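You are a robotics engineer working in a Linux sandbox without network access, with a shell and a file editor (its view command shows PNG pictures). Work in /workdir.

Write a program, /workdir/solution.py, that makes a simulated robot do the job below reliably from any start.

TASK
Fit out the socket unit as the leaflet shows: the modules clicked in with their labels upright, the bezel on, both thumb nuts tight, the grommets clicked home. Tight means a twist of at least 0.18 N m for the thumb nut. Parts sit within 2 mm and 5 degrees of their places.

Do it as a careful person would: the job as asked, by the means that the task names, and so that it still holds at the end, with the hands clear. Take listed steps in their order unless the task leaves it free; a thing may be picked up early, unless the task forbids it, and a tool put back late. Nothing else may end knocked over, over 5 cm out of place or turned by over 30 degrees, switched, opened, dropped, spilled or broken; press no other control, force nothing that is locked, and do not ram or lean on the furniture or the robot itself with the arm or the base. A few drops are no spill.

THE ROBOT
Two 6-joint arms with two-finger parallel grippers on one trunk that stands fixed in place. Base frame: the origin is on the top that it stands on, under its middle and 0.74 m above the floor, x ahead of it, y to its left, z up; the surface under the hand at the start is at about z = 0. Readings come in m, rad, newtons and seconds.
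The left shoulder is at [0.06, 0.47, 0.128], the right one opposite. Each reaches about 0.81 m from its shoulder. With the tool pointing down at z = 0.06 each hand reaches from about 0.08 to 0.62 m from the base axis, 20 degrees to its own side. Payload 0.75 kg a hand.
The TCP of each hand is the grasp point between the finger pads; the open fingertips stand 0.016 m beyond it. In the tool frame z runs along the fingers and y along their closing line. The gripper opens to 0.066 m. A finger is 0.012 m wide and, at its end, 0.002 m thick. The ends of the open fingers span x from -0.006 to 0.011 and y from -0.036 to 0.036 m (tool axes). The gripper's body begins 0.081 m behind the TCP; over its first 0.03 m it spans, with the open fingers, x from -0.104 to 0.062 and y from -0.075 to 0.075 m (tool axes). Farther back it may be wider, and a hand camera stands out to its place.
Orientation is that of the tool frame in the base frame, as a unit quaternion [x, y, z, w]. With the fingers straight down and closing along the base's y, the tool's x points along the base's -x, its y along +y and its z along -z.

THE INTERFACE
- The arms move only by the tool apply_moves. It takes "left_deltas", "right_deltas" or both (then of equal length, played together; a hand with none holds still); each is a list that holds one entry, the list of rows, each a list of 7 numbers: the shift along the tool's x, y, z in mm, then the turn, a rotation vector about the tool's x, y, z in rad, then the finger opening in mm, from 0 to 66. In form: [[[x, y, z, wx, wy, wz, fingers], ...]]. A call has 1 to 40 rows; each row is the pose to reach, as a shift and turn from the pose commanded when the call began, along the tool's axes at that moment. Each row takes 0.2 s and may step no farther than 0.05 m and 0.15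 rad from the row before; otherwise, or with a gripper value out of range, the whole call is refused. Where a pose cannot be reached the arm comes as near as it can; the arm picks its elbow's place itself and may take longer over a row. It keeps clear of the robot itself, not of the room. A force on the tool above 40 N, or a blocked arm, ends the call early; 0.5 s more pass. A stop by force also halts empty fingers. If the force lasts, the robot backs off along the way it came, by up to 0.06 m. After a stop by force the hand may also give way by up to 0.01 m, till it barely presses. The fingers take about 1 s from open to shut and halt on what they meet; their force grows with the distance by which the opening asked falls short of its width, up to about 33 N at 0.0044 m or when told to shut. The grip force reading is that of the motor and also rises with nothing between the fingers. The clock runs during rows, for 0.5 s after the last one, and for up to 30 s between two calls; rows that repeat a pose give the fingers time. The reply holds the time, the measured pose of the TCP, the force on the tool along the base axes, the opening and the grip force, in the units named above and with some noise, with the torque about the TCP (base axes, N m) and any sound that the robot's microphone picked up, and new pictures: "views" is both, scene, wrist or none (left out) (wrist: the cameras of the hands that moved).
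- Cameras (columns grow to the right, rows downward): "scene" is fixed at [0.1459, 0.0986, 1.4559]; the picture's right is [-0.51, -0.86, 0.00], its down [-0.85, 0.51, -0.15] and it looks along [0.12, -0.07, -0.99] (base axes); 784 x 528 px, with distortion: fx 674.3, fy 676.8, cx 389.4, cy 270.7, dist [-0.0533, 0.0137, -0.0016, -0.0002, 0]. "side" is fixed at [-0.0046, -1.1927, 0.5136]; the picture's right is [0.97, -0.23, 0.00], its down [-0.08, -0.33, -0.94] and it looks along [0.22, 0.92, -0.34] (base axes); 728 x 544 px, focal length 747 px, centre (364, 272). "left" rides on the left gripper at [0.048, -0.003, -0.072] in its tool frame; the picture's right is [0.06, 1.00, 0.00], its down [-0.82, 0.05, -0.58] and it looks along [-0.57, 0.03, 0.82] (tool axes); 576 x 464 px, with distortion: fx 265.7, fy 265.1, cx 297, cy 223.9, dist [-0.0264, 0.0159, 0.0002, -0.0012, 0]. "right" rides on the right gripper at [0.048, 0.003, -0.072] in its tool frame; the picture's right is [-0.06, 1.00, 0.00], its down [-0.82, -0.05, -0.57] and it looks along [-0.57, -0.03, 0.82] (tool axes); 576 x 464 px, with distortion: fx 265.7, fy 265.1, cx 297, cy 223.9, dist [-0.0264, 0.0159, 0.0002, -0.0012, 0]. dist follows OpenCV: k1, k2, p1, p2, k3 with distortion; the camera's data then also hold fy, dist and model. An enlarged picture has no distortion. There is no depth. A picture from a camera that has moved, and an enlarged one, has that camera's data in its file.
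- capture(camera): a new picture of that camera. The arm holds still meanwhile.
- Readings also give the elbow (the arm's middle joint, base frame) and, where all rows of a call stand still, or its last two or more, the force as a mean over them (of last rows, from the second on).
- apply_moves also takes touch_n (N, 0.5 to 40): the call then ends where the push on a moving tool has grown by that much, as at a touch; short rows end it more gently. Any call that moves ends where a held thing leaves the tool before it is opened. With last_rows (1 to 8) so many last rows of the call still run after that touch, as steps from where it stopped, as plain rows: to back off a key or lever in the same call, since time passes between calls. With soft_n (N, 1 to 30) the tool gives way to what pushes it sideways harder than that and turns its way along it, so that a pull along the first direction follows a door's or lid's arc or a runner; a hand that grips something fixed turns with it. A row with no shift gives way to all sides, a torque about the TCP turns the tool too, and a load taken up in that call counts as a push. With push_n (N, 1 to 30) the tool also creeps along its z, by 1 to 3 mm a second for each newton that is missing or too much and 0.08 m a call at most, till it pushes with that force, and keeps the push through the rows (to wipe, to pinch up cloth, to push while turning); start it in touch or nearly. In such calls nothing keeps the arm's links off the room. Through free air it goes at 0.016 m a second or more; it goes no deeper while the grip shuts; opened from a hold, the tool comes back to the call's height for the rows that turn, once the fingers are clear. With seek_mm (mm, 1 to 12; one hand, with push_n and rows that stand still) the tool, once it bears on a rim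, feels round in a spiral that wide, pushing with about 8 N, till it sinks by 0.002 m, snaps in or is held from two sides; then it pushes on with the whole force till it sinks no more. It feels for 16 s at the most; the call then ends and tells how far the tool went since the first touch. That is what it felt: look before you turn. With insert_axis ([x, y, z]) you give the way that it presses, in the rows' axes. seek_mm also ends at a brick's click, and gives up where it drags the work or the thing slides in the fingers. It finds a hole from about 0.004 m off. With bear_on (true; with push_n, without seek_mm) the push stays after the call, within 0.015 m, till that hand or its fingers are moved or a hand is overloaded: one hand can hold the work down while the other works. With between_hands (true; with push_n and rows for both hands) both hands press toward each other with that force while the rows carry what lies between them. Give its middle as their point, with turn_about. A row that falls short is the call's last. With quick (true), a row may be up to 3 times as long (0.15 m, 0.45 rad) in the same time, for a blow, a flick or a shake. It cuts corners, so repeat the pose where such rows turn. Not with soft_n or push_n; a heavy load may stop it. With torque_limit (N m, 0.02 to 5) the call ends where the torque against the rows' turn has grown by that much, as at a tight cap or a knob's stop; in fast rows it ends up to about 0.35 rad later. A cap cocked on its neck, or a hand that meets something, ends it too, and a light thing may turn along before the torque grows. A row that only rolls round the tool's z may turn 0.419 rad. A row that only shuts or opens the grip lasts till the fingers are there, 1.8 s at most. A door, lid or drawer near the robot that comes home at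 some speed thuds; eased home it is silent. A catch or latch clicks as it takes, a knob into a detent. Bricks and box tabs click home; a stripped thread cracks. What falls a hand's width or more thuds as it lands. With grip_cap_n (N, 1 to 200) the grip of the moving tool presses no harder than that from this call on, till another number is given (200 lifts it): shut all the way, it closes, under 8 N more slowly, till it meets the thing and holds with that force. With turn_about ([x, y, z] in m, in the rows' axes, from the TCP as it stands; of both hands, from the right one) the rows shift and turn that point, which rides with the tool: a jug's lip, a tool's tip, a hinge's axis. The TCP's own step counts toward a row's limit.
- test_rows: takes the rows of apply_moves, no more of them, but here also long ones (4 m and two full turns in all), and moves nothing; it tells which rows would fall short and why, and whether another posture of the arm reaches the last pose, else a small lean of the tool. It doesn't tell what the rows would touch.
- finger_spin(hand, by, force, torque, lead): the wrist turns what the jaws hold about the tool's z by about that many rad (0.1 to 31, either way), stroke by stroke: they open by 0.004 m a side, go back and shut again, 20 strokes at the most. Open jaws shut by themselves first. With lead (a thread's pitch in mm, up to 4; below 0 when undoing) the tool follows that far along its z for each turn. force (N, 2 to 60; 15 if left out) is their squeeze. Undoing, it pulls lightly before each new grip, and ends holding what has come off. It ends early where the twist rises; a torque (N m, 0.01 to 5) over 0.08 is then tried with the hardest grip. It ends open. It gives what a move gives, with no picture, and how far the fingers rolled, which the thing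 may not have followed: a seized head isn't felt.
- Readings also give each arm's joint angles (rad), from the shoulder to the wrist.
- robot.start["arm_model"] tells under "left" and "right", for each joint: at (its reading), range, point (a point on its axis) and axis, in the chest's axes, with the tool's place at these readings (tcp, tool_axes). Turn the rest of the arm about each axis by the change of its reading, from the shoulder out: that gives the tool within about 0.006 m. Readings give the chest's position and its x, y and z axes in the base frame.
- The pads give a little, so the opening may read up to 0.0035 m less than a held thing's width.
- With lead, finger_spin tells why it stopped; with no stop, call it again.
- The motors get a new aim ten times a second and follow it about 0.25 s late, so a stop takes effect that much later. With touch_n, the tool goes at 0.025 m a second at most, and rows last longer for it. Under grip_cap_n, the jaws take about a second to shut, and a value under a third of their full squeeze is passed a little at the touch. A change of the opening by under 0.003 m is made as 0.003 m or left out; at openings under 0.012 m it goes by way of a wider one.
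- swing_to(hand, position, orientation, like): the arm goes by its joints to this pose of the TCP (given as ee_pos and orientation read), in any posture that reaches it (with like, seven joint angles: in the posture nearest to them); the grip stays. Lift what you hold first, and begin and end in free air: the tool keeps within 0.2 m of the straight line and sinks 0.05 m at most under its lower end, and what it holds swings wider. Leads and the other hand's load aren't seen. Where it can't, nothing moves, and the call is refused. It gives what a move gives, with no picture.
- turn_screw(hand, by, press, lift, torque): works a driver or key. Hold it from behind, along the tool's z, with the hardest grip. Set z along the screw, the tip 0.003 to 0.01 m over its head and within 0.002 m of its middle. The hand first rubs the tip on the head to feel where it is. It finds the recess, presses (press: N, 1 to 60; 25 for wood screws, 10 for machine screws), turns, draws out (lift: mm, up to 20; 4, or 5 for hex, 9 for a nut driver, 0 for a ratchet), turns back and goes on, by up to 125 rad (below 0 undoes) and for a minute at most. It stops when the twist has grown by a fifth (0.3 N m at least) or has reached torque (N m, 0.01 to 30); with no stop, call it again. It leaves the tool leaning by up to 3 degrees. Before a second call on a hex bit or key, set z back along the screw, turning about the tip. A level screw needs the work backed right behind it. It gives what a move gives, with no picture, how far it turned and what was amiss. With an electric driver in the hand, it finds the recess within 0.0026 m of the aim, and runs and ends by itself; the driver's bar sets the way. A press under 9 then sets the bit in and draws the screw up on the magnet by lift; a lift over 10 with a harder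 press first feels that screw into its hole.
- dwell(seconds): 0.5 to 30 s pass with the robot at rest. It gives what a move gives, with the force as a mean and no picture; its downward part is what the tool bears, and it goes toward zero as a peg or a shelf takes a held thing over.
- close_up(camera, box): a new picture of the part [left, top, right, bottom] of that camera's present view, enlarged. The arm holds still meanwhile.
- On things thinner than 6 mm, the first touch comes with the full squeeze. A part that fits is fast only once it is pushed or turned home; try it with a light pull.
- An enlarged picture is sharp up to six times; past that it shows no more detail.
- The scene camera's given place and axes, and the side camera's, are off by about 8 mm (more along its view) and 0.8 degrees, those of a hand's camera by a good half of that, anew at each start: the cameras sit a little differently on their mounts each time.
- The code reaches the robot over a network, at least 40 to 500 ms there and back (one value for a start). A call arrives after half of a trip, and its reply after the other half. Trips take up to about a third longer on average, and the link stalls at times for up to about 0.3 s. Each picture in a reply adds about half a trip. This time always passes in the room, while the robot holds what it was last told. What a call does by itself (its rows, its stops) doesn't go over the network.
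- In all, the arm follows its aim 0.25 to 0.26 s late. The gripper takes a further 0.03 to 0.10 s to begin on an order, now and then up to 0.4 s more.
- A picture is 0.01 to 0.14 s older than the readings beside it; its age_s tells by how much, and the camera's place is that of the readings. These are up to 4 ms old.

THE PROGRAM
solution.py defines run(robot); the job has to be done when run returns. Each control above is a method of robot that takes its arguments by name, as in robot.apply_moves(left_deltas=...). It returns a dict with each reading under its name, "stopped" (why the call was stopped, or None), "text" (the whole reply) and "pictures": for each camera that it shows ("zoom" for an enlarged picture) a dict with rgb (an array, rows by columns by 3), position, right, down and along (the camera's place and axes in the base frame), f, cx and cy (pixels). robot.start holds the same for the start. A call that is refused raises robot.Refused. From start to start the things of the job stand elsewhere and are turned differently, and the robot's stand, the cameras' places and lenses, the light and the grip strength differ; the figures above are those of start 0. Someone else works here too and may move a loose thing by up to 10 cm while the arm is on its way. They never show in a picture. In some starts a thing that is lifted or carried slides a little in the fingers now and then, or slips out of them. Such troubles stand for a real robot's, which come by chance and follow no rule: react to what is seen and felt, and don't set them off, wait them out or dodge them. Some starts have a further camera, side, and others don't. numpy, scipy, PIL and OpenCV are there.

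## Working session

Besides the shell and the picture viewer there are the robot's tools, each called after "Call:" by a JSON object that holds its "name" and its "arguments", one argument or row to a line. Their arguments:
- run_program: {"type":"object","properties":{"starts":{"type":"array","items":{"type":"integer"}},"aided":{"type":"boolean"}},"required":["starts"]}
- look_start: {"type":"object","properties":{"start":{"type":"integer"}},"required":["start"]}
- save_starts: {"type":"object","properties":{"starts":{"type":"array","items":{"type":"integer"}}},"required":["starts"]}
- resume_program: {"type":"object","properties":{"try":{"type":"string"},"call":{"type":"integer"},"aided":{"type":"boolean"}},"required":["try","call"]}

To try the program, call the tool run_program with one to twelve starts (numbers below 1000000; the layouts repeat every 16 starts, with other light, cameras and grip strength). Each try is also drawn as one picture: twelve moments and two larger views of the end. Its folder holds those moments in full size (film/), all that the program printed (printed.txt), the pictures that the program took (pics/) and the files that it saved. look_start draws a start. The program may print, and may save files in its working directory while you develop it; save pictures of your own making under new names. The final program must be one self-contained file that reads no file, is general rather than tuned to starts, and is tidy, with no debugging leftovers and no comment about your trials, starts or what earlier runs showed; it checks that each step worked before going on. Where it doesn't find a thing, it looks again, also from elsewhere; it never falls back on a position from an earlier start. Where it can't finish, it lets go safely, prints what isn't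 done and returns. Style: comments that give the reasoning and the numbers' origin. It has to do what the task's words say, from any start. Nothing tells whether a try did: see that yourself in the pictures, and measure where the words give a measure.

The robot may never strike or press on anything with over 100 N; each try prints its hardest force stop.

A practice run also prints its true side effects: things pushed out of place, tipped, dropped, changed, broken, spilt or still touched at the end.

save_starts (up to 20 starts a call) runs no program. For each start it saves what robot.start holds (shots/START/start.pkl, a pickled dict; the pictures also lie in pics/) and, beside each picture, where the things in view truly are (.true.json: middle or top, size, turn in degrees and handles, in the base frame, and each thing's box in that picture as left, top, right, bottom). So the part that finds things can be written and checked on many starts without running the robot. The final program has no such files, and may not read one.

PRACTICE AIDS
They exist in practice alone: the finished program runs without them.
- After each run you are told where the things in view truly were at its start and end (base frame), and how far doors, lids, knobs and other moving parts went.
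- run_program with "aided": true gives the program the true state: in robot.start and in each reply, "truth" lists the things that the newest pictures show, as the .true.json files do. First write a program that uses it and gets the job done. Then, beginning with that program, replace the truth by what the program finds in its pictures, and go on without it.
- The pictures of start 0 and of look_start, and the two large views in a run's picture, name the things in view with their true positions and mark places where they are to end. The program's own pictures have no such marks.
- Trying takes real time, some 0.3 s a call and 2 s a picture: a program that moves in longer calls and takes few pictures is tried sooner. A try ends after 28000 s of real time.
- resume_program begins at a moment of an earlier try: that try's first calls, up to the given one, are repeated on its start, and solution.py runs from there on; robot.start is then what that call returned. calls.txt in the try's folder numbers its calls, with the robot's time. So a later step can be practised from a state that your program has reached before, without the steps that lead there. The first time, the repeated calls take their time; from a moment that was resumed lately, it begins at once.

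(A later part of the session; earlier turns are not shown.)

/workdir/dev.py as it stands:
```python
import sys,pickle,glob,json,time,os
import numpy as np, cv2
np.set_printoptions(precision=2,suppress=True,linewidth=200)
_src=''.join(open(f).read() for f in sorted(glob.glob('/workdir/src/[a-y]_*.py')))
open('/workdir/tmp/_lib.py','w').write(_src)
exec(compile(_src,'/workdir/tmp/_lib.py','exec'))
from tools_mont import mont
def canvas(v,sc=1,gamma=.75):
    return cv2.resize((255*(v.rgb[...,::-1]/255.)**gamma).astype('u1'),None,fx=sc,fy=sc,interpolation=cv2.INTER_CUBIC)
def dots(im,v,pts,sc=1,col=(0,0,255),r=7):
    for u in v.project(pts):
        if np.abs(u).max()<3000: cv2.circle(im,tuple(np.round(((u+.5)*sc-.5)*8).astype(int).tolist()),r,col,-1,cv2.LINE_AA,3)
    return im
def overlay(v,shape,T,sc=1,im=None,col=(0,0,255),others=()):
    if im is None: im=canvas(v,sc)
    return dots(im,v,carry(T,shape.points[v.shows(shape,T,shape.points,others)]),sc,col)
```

```bash
cd /workdir && cat src/b_see.py src/c_kin.py && cat exp/base.py exp/guard.py
```

```text
# ---------------------------------------------------------------- pictures

class View:
    """One picture, with the best known pose of its camera and the solids that block its sight."""

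    def __init__(self, picture, camera_pose=None, blockers=()):
        self.rgb = picture["rgb"]
        self.focal = np.array([picture["f"], picture.get("fy", picture["f"])], float)
        self.centre = np.array([picture["cx"], picture["cy"]], float)
        self.lens = np.array(picture.get("dist", np.zeros(5)), float)
        self.pose = given_pose(picture) if camera_pose is None else camera_pose
        self.blockers = list(blockers)

    def project(self, points):
        c = carry(inv(self.pose), points)
        depth = np.maximum(c[..., 2], 1e-3)
        x, y = c[..., 0] / depth, c[..., 1] / depth
        r2 = np.minimum(x * x + y * y, 3.0)
        k1, k2, p1, p2 = self.lens[:4]
        radial = 1 + r2 * (k1 + k2 * r2)
        bent = np.stack([x * radial + 2 * p1 * x * y + p2 * (r2 + 2 * x * x),
                         y * radial + p1 * (r2 + 2 * y * y) + 2 * p2 * x * y], axis=-1)
        return bent * self.focal + self.centre - HALF

    def depth(self, points):
        return (points - self.pose[:3, 3]) @ self.pose[:3, 2]

    def scale(self, point):
        """Pixels a metre at that point."""
        return self.focal[0] / max(self.depth(point), 0.02)

    def margin(self, points):
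        """How many pixels inside the picture points lie."""
        uv = self.project(points)
        inside = np.minimum(uv, np.array(self.rgb.shape[1::-1]) - 1 - uv).min(axis=-1)
        return np.where(self.depth(points) > 0.02, inside, -1e3)

    def clear(self, points, solids, slack):
        """Which points no solid hides; the solids count as smaller by slack."""
        seen = np.ones(len(points), bool)
        rays = self.pose[:3, 3] - points
        for planes in solids:
            start = points @ planes[:, :3].T + planes[:, 3] + slack
            rate = rays @ planes[:, :3].T
            cross = -start / np.where(np.abs(rate) < 1e-12, 1e-12, rate)
            enter = np.where(rate < -1e-12, cross, 0).max(axis=1)
            leave = np.where(rate > -1e-12, cross, 1).min(axis=1)
            seen &= enter >= leave
        return seen

    def shows(self, shape, T, points, others=()):
        """Which points of a shape at pose T are in sight."""
        world = carry(T, points)
        return ((self.margin(world) > 3) & self.clear(world, placed(T, shape.solids), 0.15 * MM)
                & self.clear(world, [*self.blockers, *others], -0.7 * MM))

    def around(self, point, radius, scale):
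        """The part within a radius of a point, shrunk to at most that many pixels a metre."""
        size = np.array(self.rgb.shape[1::-1])
        middle, reach = self.project(point), 1.25 * radius * self.scale(point) + 6
        low = np.clip(np.floor(middle - reach), 0, size - 16).astype(int)
        high = np.clip(np.ceil(middle + reach), low + 16, size).astype(int)
        new = np.maximum(np.round((high - low) * min(1.0, scale / self.scale(point))), 8).astype(int)
        part = copy.copy(self)
        part.rgb = cv2.resize(self.rgb[low[1]:high[1], low[0]:high[0]], tuple(map(int, new)),
                              interpolation=cv2.INTER_AREA)
        factor = new / (high - low)
        part.focal, part.centre = self.focal * factor, (self.centre - HALF - low + 0.5) * factor - 0.5 + HALF
        return part

    def tones(self):
        """Logarithmic brightness, so that an edge is as strong in shade as in light."""
        return np.log(self.rgb.astype(np.float32) + 20)

    def trace(self, T, points, stretches):
        """Edge points in the picture: place, unit normal and half of the stretch that each stands for."""
        uv = self.project(carry(T, points))
        half = self.project(carry(T, points + stretches / 2)) - uv
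        along = half / (norm(half)[:, None] + 1e-9)
        return uv, along[:, ::-1] * (-1, 1), half


HALF = 0.5


def given_pose(picture):
    axes = np.array([picture["right"], picture["down"], picture["along"]], float).T
    T = shift(np.array(picture["position"], float))
    T[:3, :3] = Rotation.from_matrix(axes).as_matrix()
    return T


def sample(image, uv):
    flat = uv.reshape(len(uv), -1, 2).astype(np.float32)
    values = cv2.remap(image, flat, None, cv2.INTER_LINEAR, borderMode=cv2.BORDER_REPLICATE)
    return values.reshape(*uv.shape[:-1], -1)


def edge_candidates(tones, uv, normal, half, reach):
    """The four strongest edges across each edge point: offsets (px) and strengths (0 to 1)."""
    across = np.arange(-np.ceil(reach) - 2, np.ceil(reach) + 2.1, 0.5)
    along = half * np.maximum(1, 2.5 / (norm(half) + 1e-9))[:, None]
    grid = (uv[:, None, None] + np.linspace(-1, 1, 9)[:, None, None] * along[:, None, None]
            + across[:, None] * normal[:, None, None])
    profile = sample(tones, grid).mean(axis=1)
    slope = norm(profile[:, 4:] - profile[:, :-4])
    slope = (slope[:, :-2] + 2 * slope[:, 1:-1] + slope[:, 2:]) / 4
    before, here, after = slope[:, :-2], slope[:, 1:-1], slope[:, 2:]
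    offset = across[4:-4] + 0.25 * (before - after) / np.minimum(before - 2 * here + after, -1e-9)
    # Most of a profile crosses no edge, so its lower slopes tell the picture's grain.
    grain = 0.015 + 1.5 * np.percentile(slope, 25)
    strength = np.where((here > before) & (here >= after), np.maximum(here - grain, 0), 0)
    best = np.argsort(-strength, axis=1)[:, :4]
    strength = np.take_along_axis(strength, best, axis=1)
    return np.take_along_axis(offset, best, axis=1), strength / (strength + 0.12)


class Fit:
    """A fitted pose, the share of its edges that was found, and the fit's information matrix."""

    def __init__(self, pose, support=0.0, information=None):
        self.pose, self.support, self.information = pose, support, information


def refine(views, shape, T, doubt, expected=None, others=(), widths=(1.2 * MM, 0.6 * MM, 0.3 * MM, 0.2 * MM)):
    """Lay the shape's edges on those of the pictures, from a pose that is about right.

    Each edge point weighs the picture's edges near it, within widths that narrow from round to
    round. doubt (a 6 x 6 covariance, as in gap) tells how far the pose may leave the expected one.
    """
    expected = T if expected is None else expected
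    stiffness = np.linalg.inv(doubt)
    tones = [view.tones() for view in views]
    support, information = 0.0, np.zeros((6, 6))
    for width in widths:
        found = []
        for view, image in zip(views, tones):
            seen = view.shows(shape, T, shape.points, others)
            if seen.sum() < 8:
                continue
            points = shape.points[seen]
            uv, normal, half = view.trace(T, points, shape.stretches[seen])
            scale = view.scale(carry(T, shape.middle))
            sigma = max(width * scale, 0.65)
            # Bevels and blur bias whole edges alike, so many points tell little more than 30.
            error = np.hypot(0.25, 0.12 * MM * scale) * np.sqrt(max(1, len(points) / 30))
            found.append((view, points, uv, normal, sigma, error,
                          *edge_candidates(image, uv, normal, half, 3 * sigma)))
        if not found:
            return Fit(T, 0.0, information)
        for _ in range(3):
            information, pull, shares = np.zeros((6, 6)), np.zeros(6), []
            for view, points, uv, normal, sigma, error, offset, strength in found:
                world = carry(T, points)
                now = view.project(world)
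                slope = np.stack([((view.project(world + 1e-5 * axis) - now) * normal).sum(axis=1) / 1e-5
                                  for axis in (X, Y, Z)], axis=1)
                J = np.c_[slope, np.cross(world - T[:3, 3], slope)] / error
                miss = offset - ((now - uv) * normal).sum(axis=1)[:, None]
                weight = strength * np.exp(-0.5 * (miss / sigma) ** 2)
                weight /= weight.sum(axis=1, keepdims=True) + 0.15
                shares.append(weight.sum(axis=1))
                information += J.T @ (J * shares[-1][:, None])
                pull += J.T @ (weight * miss).sum(axis=1) / error
            T = nudge(T, np.linalg.solve(information + stiffness, pull + stiffness @ gap(T, expected)))
        support = np.concatenate(shares).mean()
    return Fit(T, support, information)


def doubt(shifts, turns, frame=np.eye(4)):
    """A covariance from standard deviations in mm and degrees, along the axes of a frame."""
    axes = np.kron(np.eye(2), frame[:3, :3])
    return axes @ np.diag(np.r_[np.multiply(shifts, MM), np.multiply(turns, DEG)] ** 2) @ axes.T


def edge_maps(view):
    """For eight directions, how clearly each pixel lies on or beside an edge that faces that way."""
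    tones = cv2.GaussianBlur(view.tones(), (0, 0), 0.8)
    gx, gy = (cv2.Sobel(tones, cv2.CV_32F, *d) / 8 for d in ((1, 0), (0, 1)))
    xx, xy, yy = (cv2.blur((a * b).sum(axis=2), (3, 3)) for a, b in ((gx, gx), (gx, gy), (gy, gy)))
    maps = []
    for angle in np.arange(8) * np.pi / 8:
        c, s = np.float32(np.cos(angle)), np.float32(np.sin(angle))
        across = np.maximum(c * c * xx + 2 * c * s * xy + s * s * yy, 0)
        strength = np.maximum(np.sqrt(across) - 1.5 * np.sqrt(np.maximum(xx + yy - across, 0)), 0)
        maps.append(strength / (strength + 0.04))
    return maps


def search(view, shape, poses, radius, others=(), scale=1200.0, coloured=True):
    """Try each pose at every shift within a radius; gives (score, pose) for each, the best first.

    The score (0 to 1) is half the edges met and half the faces that have their colour.
    """
    middle = carry(poses[0], shape.middle)
    part = view.around(middle, radius + norm(shape.corners - shape.middle).max() * 1.3, scale)
    reach = int(np.ceil(radius * part.scale(middle)))
    maps = dict(enumerate(edge_maps(part)))
    paint = shape.paint if coloured else []
    maps.update(colour_maps(part, {name for name, _ in paint}) if paint else {})
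    side = 2 * reach + 1
    windows = {key: np.lib.stride_tricks.sliding_window_view(np.pad(image, reach, constant_values=0.1),
                                                             (side, side))
               for key, image in maps.items()}

    def total(key, uv):
        column, row = np.round(uv).astype(int).T
        return windows[key][row, column].sum(axis=0)

    results = []
    for T in poses:
        seen = part.shows(shape, T, shape.points, others)
        if seen.sum() < 12:
            continue
        uv, normal, _ = part.trace(T, shape.points[seen], shape.stretches[seen])
        facing = np.round(np.arctan2(normal[:, 1], normal[:, 0]) / (np.pi / 8)).astype(int) % 8
        score = sum(total(k, uv[facing == k]) for k in range(8)) / len(uv)
        shares = []
        for name, points in paint:
            points = points[part.shows(shape, T, points, others)]
            if len(points):
                shares.append((np.sqrt(len(points)), total(name, part.project(carry(T, points))) / len(points)))
        if shares:
            score = (score + sum(w * s for w, s in shares) / sum(w for w, _ in shares)) / 2
        row, column = np.unravel_index(score.argmax(), score.shape)
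        # The shift in the picture is taken as a shift across the table.
        spot = carry(T, shape.middle)
        here = part.project(spot)
        slope = np.stack([part.project(spot + MM * axis) - here for axis in (X, Y)], axis=1) / MM
        step = np.linalg.solve(slope.T @ slope + 1e3 * np.eye(2), slope.T @ (column - reach, row - reach))
        results.append((float(score[row, column]), shift(*step, 0) @ T))
    return sorted(results, key=lambda result: -result[0])


# ---------------------------------------------------------------- the arms' kinematics

def about(axis, angle):
    """Rotation matrices about the x, y or z axis (0, 1, 2), for one angle or many."""
    c, s = np.cos(angle), np.sin(angle)
    R = np.zeros(np.shape(angle) + (3, 3))
    i, j = (axis + 1) % 3, (axis + 2) % 3
    R[..., axis, axis] = 1
    R[..., i, i], R[..., i, j], R[..., j, i], R[..., j, j] = c, -s, s, c
    return R


class Chain:
    """The six turning joints of an arm: waist, shoulder, elbow, forearm roll, wrist bend, wrist roll.

    Both arms are alike but for the sense in which three joints are read. The links' lengths are
    those between the joint axes of robot.start["arm_model"].
    """
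    UPPER = np.array([0.06, 0.0, 0.3])      # shoulder to elbow, with the shoulder at 0
    FORE, HAND = 0.3, 0.2                   # elbow to wrist, wrist to TCP
    TOOL = about(1, np.pi / 2)              # the tool's z runs along the hand's link

    def __init__(self, model, chest):
        joints = [0, 1, 3, 4, 5, 6]
        self.sense = np.where([1, 0, 0, 1, 0, 1], np.sign(model["axis"][0][2]), 1.0)
        self.limits = np.sort(np.array(model["range"])[joints] * self.sense[:, None], axis=1)
        self.shoulder = np.array(model["point"][1]) + np.round(chest, 3)

    def forward(self, q):
        """The tool's pose, and a point and the direction of each joint's axis."""
        waist = about(2, q[..., 0])
        upper = waist @ about(1, q[..., 1])
        fore = upper @ about(1, q[..., 2] - np.pi / 2)
        rolled = fore @ about(0, q[..., 3])
        bent = rolled @ about(1, q[..., 4])
        elbow = self.shoulder + upper @ self.UPPER
        wrist = elbow + self.FORE * fore[..., 0]
        T = np.zeros(q.shape[:-1] + (4, 4))
        T[..., :3, :3] = bent @ about(0, q[..., 5]) @ self.TOOL
        T[..., :3, 3], T[..., 3, 3] = wrist + self.HAND * bent[..., 0], 1
        shoulder = np.broadcast_to(self.shoulder, elbow.shape)
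        points = np.stack([shoulder, shoulder, elbow, wrist, wrist, wrist], axis=-2)
        axes = np.stack([waist[..., 2], waist[..., 1], upper[..., 1],
                         fore[..., 0], rolled[..., 1], bent[..., 0]], axis=-2)
        return T, points, axes

    def pose(self, q):
        return self.forward(q)[0]

    def inverse(self, T):
        """Joint angles for one pose or many, elbow up and wrist bent down; out of reach, stretched."""
        R = T[..., :3, :3] @ self.TOOL.T
        wrist = T[..., :3, 3] - self.HAND * R[..., 0] - self.shoulder
        upper, span = norm(self.UPPER), norm(wrist)
        kink = np.arctan2(self.UPPER[0], self.UPPER[2])

        def corner(a, b, c):
            return np.arccos(np.clip((a * a + b * b - c * c) / (2 * a * b), -1, 1))

        waist = np.arctan2(wrist[..., 1], wrist[..., 0])
        shoulder = np.arccos(wrist[..., 2] / span) - corner(upper, span, self.FORE) - kink
        elbow = np.pi - corner(upper, self.FORE, span) + kink
        M = np.swapaxes(about(2, waist) @ about(1, shoulder + elbow - np.pi / 2), -1, -2) @ R
        return np.stack([waist, shoulder, elbow, np.arctan2(M[..., 1, 0], -M[..., 2, 0]),
                         np.arccos(np.clip(M[..., 0, 0], -1, 1)),
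                         np.arctan2(M[..., 0, 1], M[..., 0, 2])], axis=-1)

    def jacobian(self, q):
        T, points, axes = self.forward(q)
        return np.c_[np.cross(axes, T[:3, 3] - points), axes].T


def least_squares(residual, count, rounds=4):
    """Gauss-Newton from zero; residuals beyond three standard deviations count less and less."""
    x = np.zeros(count)
    for k in range(rounds):
        r = residual(x)
        if k < 2:
            J = np.stack([(residual(x + step) - r) / 1e-6 for step in 1e-6 * np.eye(count)], axis=1)
        weight = 1 / (1 + (r / 3) ** 2) if k > 1 else np.ones(len(r))
        x -= np.linalg.solve(J.T @ (J * weight[:, None]), J.T @ (weight * r))
    return x
import numpy as np, pickle, time
from scipy.spatial.transform import Rotation as Rot
def T_(R,p):
    T=np.eye(4);T[:3,:3]=R;T[:3,3]=p;return T
def inv(T):
    return T_(T[:3,:3].T,-T[:3,:3].T@T[:3,3])
def rv(v): return Rot.from_rotvec(v).as_matrix()
def lg(R): return Rot.from_matrix(R).as_rotvec()
DOWN=np.diag([-1.,1,-1])
def down(yaw): return rv([0,0,yaw])@DOWN
def meas(r,h): return T_(Rot.from_quat(r[h+'_orientation']).as_matrix(),r[h+'_ee_pos'])
LOG=[]
class Bot:
    def __init__(s,robot):
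        s.r=robot; s.last=robot.start
        s.cmd={h:meas(robot.start,h) for h in('left','right')}
        s.grip={'left':66,'right':66}
    def log(s,kind,h,r,**k):
        s.last=r
        LOG.append(dict(kind=kind,h=h,cmd=s.cmd[h].copy() if h else None,r={a:b for a,b in r.items() if a!='pictures'},**k))
    def swing(s,h,T):
        r=s.r.swing_to(hand=h,position=[float(x) for x in T[:3,3]],orientation=[float(x) for x in Rot.from_matrix(T[:3,:3]).as_quat()])
        s.cmd[h]=T.copy(); s.log('swing',h,r); return r
    def move(s,h,T,grip=None,step=0.03,hold=0,n=None,**k):
        if grip is not None: s.grip[h]=grip
        D=inv(s.cmd[h])@T; w=lg(D[:3,:3]); d=D[:3,3]
        n=n or int(max(1,np.ceil(np.linalg.norm(d)/step),np.ceil(np.linalg.norm(w)/0.13)))
        rows=[[*map(float,d*1000*i/n),*map(float,w*i/n),s.grip[h]] for i in range(1,n+1)]
        rows+=[rows[-1]]*hold
        r=s.r.apply_moves(**{h+'_deltas':[rows]},**k)
        s.cmd[h]=T.copy(); s.log('move',h,r,k=k,n=n); return r
    def save(s): pickle.dump(LOG,open('log.pkl','wb'))
import threading, os, sys, time
def watchdog(sec):
    def f():
        time.sleep(sec) if False else threading.Event().wait(sec)
        print('WATCHDOG',flush=True); os._exit(3)
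    threading.Thread(target=f,daemon=True).start()
```

```bash
cd /workdir && cat tmp/a7.py tmp/a8.py && cat solution.py | tail -80 && ls shots/0 shots/0/pics && cat shots/0/pics/*scene.true.json | head -c 2500
```

```text
exec(open('dev.py').read())
L=pickle.load(open('runs/005_start9/log.pkl','rb')); st=pickle.load(open('shots/9/start.pkl','rb'))
ed=rim(slab(250,124,0,0))+rim(drum(24.5,0,-.7,100,26,16))+rim(drum(24.5,0,-.7,-100,26,16))
for i in range(3): ed+=rim(slab(42.5,41.5,0,-.7,(i-1)*46,23.5))
for i in range(6): ed+=rim(slab(19.5,41.5,0,-.7,(i-2.5)*23,-23.5))
HS=Shape([slab(250,124,-45,-2)],ed+edges_of(slab(250,124,-45,0))[4:],step=5*MM)
MOUNT={'left':shift(.0475,-.0029,-.0716)@turn([-.4900,-.4616,1.4595]),'right':shift(.0475,.0029,-.0716)@turn([-.4685,-.4981,1.5747])}
def fingers(T,w):
    out=[]
    for s in (1,-1):
        c=np.vstack([slab(12,3,16,16,0,1.5)[:4],slab(62,24,-62,-44,0,12)])+[0,w/2,0]; c[:,1]*=s; out.append(planes_of(c))
    return placed(T,out)
H0=shift(.232,-.009,.045)@turn(Z*-85*DEG)
old=pickle.load(open('tmp/kd.pkl','rb'))
cal={}
for HALF in (0.0,0.5):
  for h in('right','left'):
    ch=Chain(st['arm_model'][h],st['chest position']); obs=[]
    E=[e for e in L if e.get('tag')=='H' and e['h']==h]+[e for e in pickle.load(open('runs/004_start9/log.pkl','rb')) if e['kind']=='cap' and e['h']==h]
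    off={'right':np.array([-9.3,4.4,10,-8.3,45,-2.7])*MM,'left':np.array([-18.7,6,-15,54,-2,35])*MM}[h]
    for e in E:
        q=ch.inverse(given_pose(e['pic'])@inv(MOUNT[h])); Tt=ch.pose(q+off)
        v=View(e['pic'],Tt@MOUNT[h],fingers(Tt,.066))
        sc,T=search(v,HS,[H0@turn(Z*a*DEG) for a in(-1.5,0,1.5)],.025,scale=800)[0]
        f=refine([v],HS,T,doubt([10]*3,[2]*3),widths=np.array([3,2,1.2,.6,.3,.2])*MM)
        obs.append((q,inv(v.pose)@f.pose,f,sc))
    print(h,np.mean([o[2].support for o in obs]),np.min([o[2].support for o in obs]),np.mean([o[3] for o in obs]))
    def solve(obs):
        Q=np.array([o[0] for o in obs])
        W=[np.linalg.cholesky(np.linalg.inv(np.linalg.inv(o[2].information)+doubt([.3]*3,[.12]*3))).T for o in obs]
        def res(x,raw=False):
            Ts=ch.pose(Q+x[:6])@nudge(MOUNT[h],x[6:12]); H=nudge(H0,x[12:])
            g=[gap(H,T@o[1]) for T,o in zip(Ts,obs)]
            if raw: return np.array(g)
            return np.r_[np.concatenate([w@d for w,d in zip(W,g)]),x[:6]/[.015,.01,.015,.04,.04,.04],x[6:12]/[.003,.003,.004,.006,.006,.006],x[12:]/[.01,.01,.002,.001,.001,.02]]
        x=least_squares(res,18); return x,res(x,True)
    x,r=solve(obs); print(HALF,x*1000,'\n  rms',r.std(0)*1000)
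    print('  9 views',solve(obs[:9])[0]*1000)
    cal[HALF,h]=(x[:6],nudge(MOUNT[h],x[6:12]))
pickle.dump(cal,open('tmp/cal9.pkl','wb'))
ims=[]
for h in ('right','left'):
  ch=Chain(st['arm_model'][h],st['chest position'])
  for e in [e for e in L if e.get('tag')=='finger' and e['h']==h and e['kind']=='cap'][::2]:
    HALF=0; v=View(e['pic'],cal[0.0,h][1]); w=e['r'][h+'_gripper_width']; im=canvas(v,1,.6)
    for s in(1,-1):
        c=np.vstack([slab(12,3,16,16,0,1.5)[:4],slab(62,24,-44,-44,0,12)[:4]])+[0,w/2,0]; c[:,1]*=s
        dots(im,v,spread(edges_of(c),1*MM)[0],r=4)
    ims.append(im)
mont(ims,3,'tmp/m1.png')
exec(open('dev.py').read())
L=pickle.load(open('runs/005_start9/log.pkl','rb')); st=pickle.load(open('shots/9/start.pkl','rb')); cal=pickle.load(open('tmp/cal9.pkl','rb'))
MOUNT={'left':shift(.0475,-.0029,-.0716)@turn([-.4900,-.4616,1.4595]),'right':shift(.0475,.0029,-.0716)@turn([-.4685,-.4981,1.5747])}
def fingers(T,w):
    out=[]
    for s in (1,-1):
        c=np.vstack([slab(13,3,16,16,0,1.5)[:4],slab(56,24,-62,-44,0,15)])+[0,w/2,0]; c[:,1]*=s; out.append(planes_of(c))
    return placed(T,out)
def view(e):
    h=e['h'];ch=Chain(st['arm_model'][h],st['chest position']); q=ch.inverse(given_pose(e['pic'])@inv(MOUNT[h])); Tt=ch.pose(q+cal[.5,h][0])
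    return View(e['pic'],Tt@cal[.5,h][1],fingers(Tt,.066))
def module(p):
    cap=slab(p[0],p[1],-p[2],0); body=slab(p[3],p[4],-p[5],-p[2]); return [cap,body],edges_of(cap)+edges_of(body)[4:]
def mains(p):
    a,e=module(p); return a,e+rim(drum(p[6],0,0))
def switch(p):
    a,e=module(p); return a,e+rim(slab(p[6],p[7],0,0,0,p[8]))
def nut(p):
    b=drum(p[0],-p[1],-p[3]); t=drum(p[2],-1,0); return [np.vstack([b,t[24:]])],edges_of(b)+rim(t)+rim(drum(p[4],0,0,sides=10))
def grom(p):
    b=drum(p[0],-p[1],-p[3]); t=drum(p[2],-1,0); s=drum(p[5],-p[6],-p[1]); return [np.vstack([b,t[24:]]),s],edges_of(b)+rim(t)+rim(drum(p[4],0,0,sides=12))+rim(s[::-1])
def bezel(p):
    o=slab(p[0],p[1],-p[2],0);w=slab(p[3],p[4],-p[2],0); a=(p[1]-p[4])/2;b=(p[0]-p[3])/2
    return [slab(p[0],a,-p[2],0,0,s*(p[1]-a)/2) for s in(1,-1)]+[slab(b,p[1],-p[2],0,s*(p[0]-b)/2,0) for s in(1,-1)],edges_of(o)+edges_of(w)+sum([rim(drum(p[5],0,0,s*100,26,16))+rim(drum(p[6],0,0,s*100,-32,8)) for s in(1,-1)],[])
lie=lambda x,y:[shift(x,y,.0105)@turn(Z*a*DEG)@turn(Y*87*DEG)@shift(0,0,.0195) for a in range(0,360,5)]
up=lambda x,y,z,A:[shift(x,y,z)@turn(Z*a*DEG) for a in A]
ims=[]
for tag,fn,p,Ts in [('green',module,[22.5,45,9,18.5,41,39],lie(.194,-.255)),('blue',module,[22.5,45,9,18.5,41,39],lie(.322,-.213)),('video',module,[22.5,45,9,18.5,41,39],lie(.282,.191)),
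    ('mains',mains,[45.5,45,9,41.5,41,39,38],up(.144,.283,.039,[150])),('switch',switch,[45.5,45,9,41.5,41,39,30,22,-5],up(.401,.336,.039,[-158])),
    ('nut',nut,[28,14,26,1,6.4],up(.313,-.283,.014,[0])),('grommet',grom,[34,8,32,1,16,23,28],up(.311,.358,.028,[0])),('bezel',bezel,[260,136,9,140,94,25,7.5],up(.419,.064,.023,[-95]))]:
    V=[view(e) for e in L if e.get('tag')==tag]; p=np.array(p,float); mk=lambda p,step=3*MM:Shape(*fn(p),step=step)
    S=mk(p); T=search(V[0],S,Ts,.014,scale=1500)[0][1]
    Ti=[]
    for v in V:
        r=search(v,S,[T],.006,scale=2000); Ti.append(refine([v],S,r[0][1] if r else T,doubt([1.5]*3,[.7,.7,3])).pose)
    for it in range(6):
        S=mk(p); segs=fn(p)[1]; ns=[max(1,round(norm(b-a)/(3*MM))) for a,b in segs]
        pts=lambda p:np.array([a+(b-a)*(i+.5)/n for (a,b),n in zip(fn(p)[1],ns) for i in range(n)])
        dP=[(pts(p+e*.01)-S.points)/.01 for e in np.eye(len(p))]; A=np.eye(len(p))*1;b=np.zeros(len(p)); sup=[]
        Tm=nudge(Ti[0],np.median([gap(Ti[0],t) for t in Ti],0))
        for k,v in enumerate(V):
            f=refine([v],S,Ti[k],doubt([.6]*3,[.4,.4,1]),Tm); Ti[k]=T=f.pose; sup.append(f.support)
            s=v.shows(S,T,S.points)
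            if s.sum()<8: continue
            uv,n,hf=v.trace(T,S.points[s],S.stretches[s]); sc=v.scale(T[:3,3]); sig=max(.7,sc*MM*(.6 if it<3 else .25))
            o,stv=edge_candidates(v.tones(),uv,n,hf,3*sig); w=stv*np.exp(-.5*(o/sig)**2); w/=w.sum(1,keepdims=True)+.15
            J=np.stack([((v.project(carry(T,S.points[s]+d[s]*.01))-uv)*n).sum(1)/.01 for d in dP],1)
            A+=J.T@(J*w.sum(1)[:,None]); b+=J.T@(w*o).sum(1)
        p=p+1.3*np.linalg.solve(A,b)
    print(tag,p,'sup',np.mean(sup).round(2),'pos',Tm[:3,3]*1000,'mid',carry(Tm,S.middle)*1000,'axis',Tm[:3,2],'spread',np.std([gap(Tm,t) for t in Ti],0)*1000)
    k={'grommet':3,'switch':1,'nut':5}.get(tag,3); ims.append(overlay(V[k],S,Ti[k]))
mont(ims,4,'tmp/m1.png',.75)
        s.cmd[h]=T.copy(); s.log('swing',h,r); return r
    def move(s,h,T,grip=None,step=0.03,hold=0,n=None,**k):
        if grip is not None: s.grip[h]=grip
        D=inv(s.cmd[h])@T; w=lg(D[:3,:3]); d=D[:3,3]
        n=n or int(max(1,np.ceil(np.linalg.norm(d)/step),np.ceil(np.linalg.norm(w)/0.13)))
        rows=[[*map(float,d*1000*i/n),*map(float,w*i/n),s.grip[h]] for i in range(1,n+1)]
        rows+=[rows[-1]]*hold
        r=s.r.apply_moves(**{h+'_deltas':[rows]},**k)
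        s.cmd[h]=T.copy(); s.log('move',h,r,k=k,n=n); return r
    def save(s): pickle.dump(LOG,open('log.pkl','wb'))
import numpy as np
from scipy.spatial.transform import Rotation as Rot
L1=np.hypot(.3,.06);A1=np.arctan2(.06,.3);L2=.3;L3=.2
def Rz(a): c,s=np.cos(a),np.sin(a); return np.array([[c,-s,0],[s,c,0],[0,0,1]])
def Ry(a): c,s=np.cos(a),np.sin(a); return np.array([[c,0,s],[0,1,0],[-s,0,c]])
def Rx(a): c,s=np.cos(a),np.sin(a); return np.array([[1,0,0],[0,c,-s],[0,s,c]])
# q: 6 joints in right-arm convention (left: signs of 0,3,5 flipped)
SG={'right':np.ones(6),'left':np.array([-1,1,1,-1,1,-1.])}
SH={'right':np.array([.06,-.47,.128]),'left':np.array([.06,.47,.128])}
TOOL=np.array([[0,0,1.],[0,1,0],[-1,0,0]])
def q6(r,h): return np.delete(r[h+'_joint angles'],2)*SG[h]
def fk(h,q,full=False):
    R0=Rz(q[0]); R1=R0@Ry(q[1]); e=SH[h]+R1@[.06,0,.3]
    R2=R1@Ry(q[2]-np.pi/2); w=e+R2@[L2,0,0]
    R3=R2@Rx(q[3]); R4=R3@Ry(q[4]); R5=R4@Rx(q[5])
    T=np.eye(4);T[:3,:3]=R5@TOOL;T[:3,3]=w+R5@[L3,0,0]
    if full: return T,[SH[h],SH[h],e,w,w,w],[R0[:,2],R0[:,1],R1[:,1],R2[:,0],R3[:,1],R4[:,0]]
    return T
def ik(h,T):
    R=T[:3,:3]@TOOL.T; w=T[:3,3]-L3*R[:,0]-SH[h]
    q0=np.arctan2(w[1],w[0]); r=np.hypot(w[0],w[1]); d=np.hypot(r,w[2])
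    a=np.arccos((L1*L1+d*d-L2*L2)/(2*L1*d)); g=np.arccos((L1*L1+L2*L2-d*d)/(2*L1*L2))
    q1=np.pi/2-np.arctan2(w[2],r)-a-A1; q2=np.pi-g+A1
    M=(Rz(q0)@Ry(q1+q2-np.pi/2)).T@R
    q4=np.arccos(M[0,0]); q3=np.arctan2(M[1,0],-M[2,0]); q5=np.arctan2(M[0,1],M[0,2])
    return np.array([q0,q1,q2,q3,q4,q5])
def run(robot):
    watchdog(400)
    b=Bot(robot); t0=time.time()
    rng=np.random.default_rng(1)
    def shot(h,tag,X=None,w=60):
        r=robot.capture(camera=h); p=r['pictures'][h]; LOG.append(dict(kind='cap',h=h,tag=tag,pic=p,r={k:v for k,v in b.last.items() if k!='pictures'}))
        if X is not None:
            d=np.array(X)-p['position']; z=d@p['along']; u,v=p['cx']+p['f']*(d@p['right'])/z,p['cy']+p['f']*(d@p['down'])/z
            u=np.clip(u,w*1.24,575-w*1.24);v=np.clip(v,w,463-w)
            r=robot.close_up(camera=h,box=[int(u-w*1.24),int(v-w),int(u+w*1.24),int(v+w)]); LOG.append(dict(kind='zoom',h=h,tag=tag,pic=r['pictures']['zoom']))
    for h,sg in (('left',1),('right',-1)):
        r=b.swing(h,T_(down(0),[0.3,sg*0.42,0.25]))
    c=np.array([.232,-.009,.045])
    tg={'right':[('green',[.194,-.255,.011]),('blue',[.322,-.213,.011]),('nut',[.313,-.283,.007]),('bezel',[.419,.064,.02])],
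        'left':[('mains',[.144,.283,.02]),('switch',[.401,.336,.02]),('video',[.282,.191,.011]),('grommet',[.311,.358,.014])]}
    for h,sg in (('right',-1),('left',1)):
        for tag,X,N in [('H',c,9)]+[(a,np.array(x),6) for a,x in tg[h]]:
            n=0
            for attempt in range(3000):
                if n>=N: break
                yaw=rng.uniform(-np.pi,np.pi) if tag in('H','bezel') else n*2*np.pi/N+rng.normal(0,0.2+attempt*.003)
                R=rv(np.r_[rng.normal(0,0.25,2),0])@down(yaw) if tag in('H','bezel') else down(yaw)@rv([0,-rng.uniform(0,.6),0])
                d=rng.uniform(0.17,0.34) if tag in('H','bezel') else rng.uniform(.15,.22)
                p=X-R@[-0.33,0,0.94]*d-R@[0.048,0,-0.072]
                T=T_(R,p)
                with np.errstate(all='ignore'): q=ik(h,T)
                if not np.all(np.isfinite(q)) or q[2]<0.45 or q[2]>2.7 or q[4]>2.1 or abs(q[5])>2.8 or abs(q[3])>1.2 or p[2]<0.09 or abs(q[0])>1.7: continue
                pts=np.array([p+R@v for v in ([0,0,0],[-0.13,0,-0.1],[0.06,0,-0.1],[0,0.08,-0.1],[0,-0.08,-0.1],[0,0,-0.22])])
                if np.hypot(pts[:,0],pts[:,1]).min()<0.08 or pts[:,2].min()<0.09 or pts[:,0].max()>.55 or pts[:,1].max()>.55: continue
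                try: r=b.swing(h,T)
                except robot.Refused as e: print(e); continue
                if r['stopped']: print(tag,r['stopped'])
                robot.dwell(seconds=.5)
                shot(h,tag,None if tag in('H','bezel') else X); n+=1
        r=b.swing(h,T_(down(0),[0.3,sg*0.3,0.2]))
        for g in (66,45,28,15,0):
            r=b.move(h,b.cmd[h],grip=g,hold=4); print(g,r[h+'_gripper_width'],r[h+'_grasp_force']); shot(h,'finger',b.cmd[h][:3,3],110)
        if h=='right':
            for yaw in (0,np.pi/2):
                r=b.swing(h,T_(down(yaw),[0.33,sg*0.3,0.2])); b.move(h,b.cmd[h],grip=66,hold=4)
                p=robot.start['pictures']['side']; d=np.array([.33,-.3,.29])-p['position']; z=d@p['along']; u,v=p['cx']+p['f']*(d@p['right'])/z,p['cy']+p['f']*(d@p['down'])/z
                r=robot.close_up(camera='side',box=[int(u-150),int(max(v-115,0)),int(u+150),int(v+115)]); LOG.append(dict(kind='side',h=h,tag='side',pic=r['pictures']['zoom'],r={k:v for k,v in b.last.items() if k!='pictures'}))
        r=b.swing(h,T_(down(0),[0.3,sg*0.42,0.25]))
    b.save(); print('wall',time.time()-t0)
shots/0:
pics
start.pkl

shots/0/pics:
000_left.json
000_left.png
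000_left.true.json
000_right.json
000_right.png
000_right.true.json
000_scene.json
000_scene.png
000_scene.true.json
000_side.json
000_side.png
000_side.true.json
{"time_s": 0.0, "things": [{"name": "socket unit housing", "centre": [0.206, -0.048, 0.033], "size": [0.25, 0.124, 0.065], "yaw": 140.0, "tilt": 0, "foot_top_z": [0.0, 0.065], "box": [390, 248, 468, 376]}, {"name": "bezel", "centre": [0.458, 0.002, 0.019], "size": [0.26, 0.136, 0.009], "yaw": -80.0, "tilt": 0, "foot_top_z": [0.014, 0.023], "box": [288, 165, 405, 278]}, {"name": "mains socket module", "centre": [0.275, 0.257, 0.02], "size": [0.046, 0.045, 0.039], "yaw": -133.0, "tilt": 0, "foot_top_z": [0.0, 0.039], "box": [288, 357, 298, 371]}, {"name": "mains socket module", "centre": [0.38, 0.399, 0.02], "size": [0.046, 0.045, 0.039], "yaw": -104.0, "tilt": 0, "foot_top_z": [0.0, 0.039], "box": [189, 334, 219, 361]}, {"name": "switch module", "centre": [0.354, 0.245, 0.02], "size": [0.046, 0.045, 0.039], "yaw": 59.0, "tilt": 0, "foot_top_z": [0.0, 0.039], "box": [261, 310, 276, 332]}, {"name": "charging module", "centre": [0.387, -0.336, 0.011], "size": [0.022, 0.045, 0.039], "yaw": -89.0, "tilt": 87, "foot_top_z": [-0.002, 0.023], "box": [485, 162, 512, 190]}, {"name": "laptop module", "centre": [0.476, -0.189, 0.011], "size": [0.022, 0.045, 0.039], "yaw": 85.0, "tilt": 87, "foot_top_z": [-0.002, 0.023], "box": [409, 160, 432, 177]}, {"name": "video module", "centre": [0.458, 0.206, 0.011], "size": [0.022, 0.045, 0.039], "yaw": -99.0, "tilt": 87, "foot_top_z": [-0.002, 0.023], "box": [254, 260, 280, 285]}, {"name": "network module", "centre": [0.241, -0.355, 0.011], "size": [0.022, 0.045, 0.039], "yaw": 166.0, "tilt": 87, "foot_top_z": [-0.002, 0.023], "box": [529, 227, 553, 239]}, {"name": "network module",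 "centre": [0.248, -0.265, 0.011], "size": [0.022, 0.045, 0.039], "yaw": -1.0, "tilt": 87, "foot_top_z": [-0.002, 0.023], "box": [491, 233, 519, 259]}, {"name": "audio module", "centre": [0.463, -0.319, 0.011], "size": [0.022, 0.045, 0.039], "yaw": -67.0, "tilt": 87, "foot_top_z": [-0.002, 0.023], "box": [460, 138, 487, 165]}, {"name": "thumb nut", "centre": [0.127, -0.274, 0.007], "size": [0.028, 0.028, 0.014], "yaw": 79.0, "tilt": 0, "foot_top_z": [0.0, 0.014], "box": [529, 285, 544, 299]}, {"name": "cable grommet", "centre": [0.527, 0.295, 0.014], "size": [0.034, 0.034, 0.028], "yaw": -19.0, "tilt": 0, "foot_top_z": [0.0, 0.028], "box": [206, 255, 223, 271]}, {"name": "thumb nut", "centre": [0.42, -0.388, 0.007], "size": [0.028, 0.028, 0.014], "yaw": 173.0, "tilt": 0, "foot_top_z": [0.0, 0.014], "box": [503, 145, 517, 159]}, {"name": "cable gromme
```

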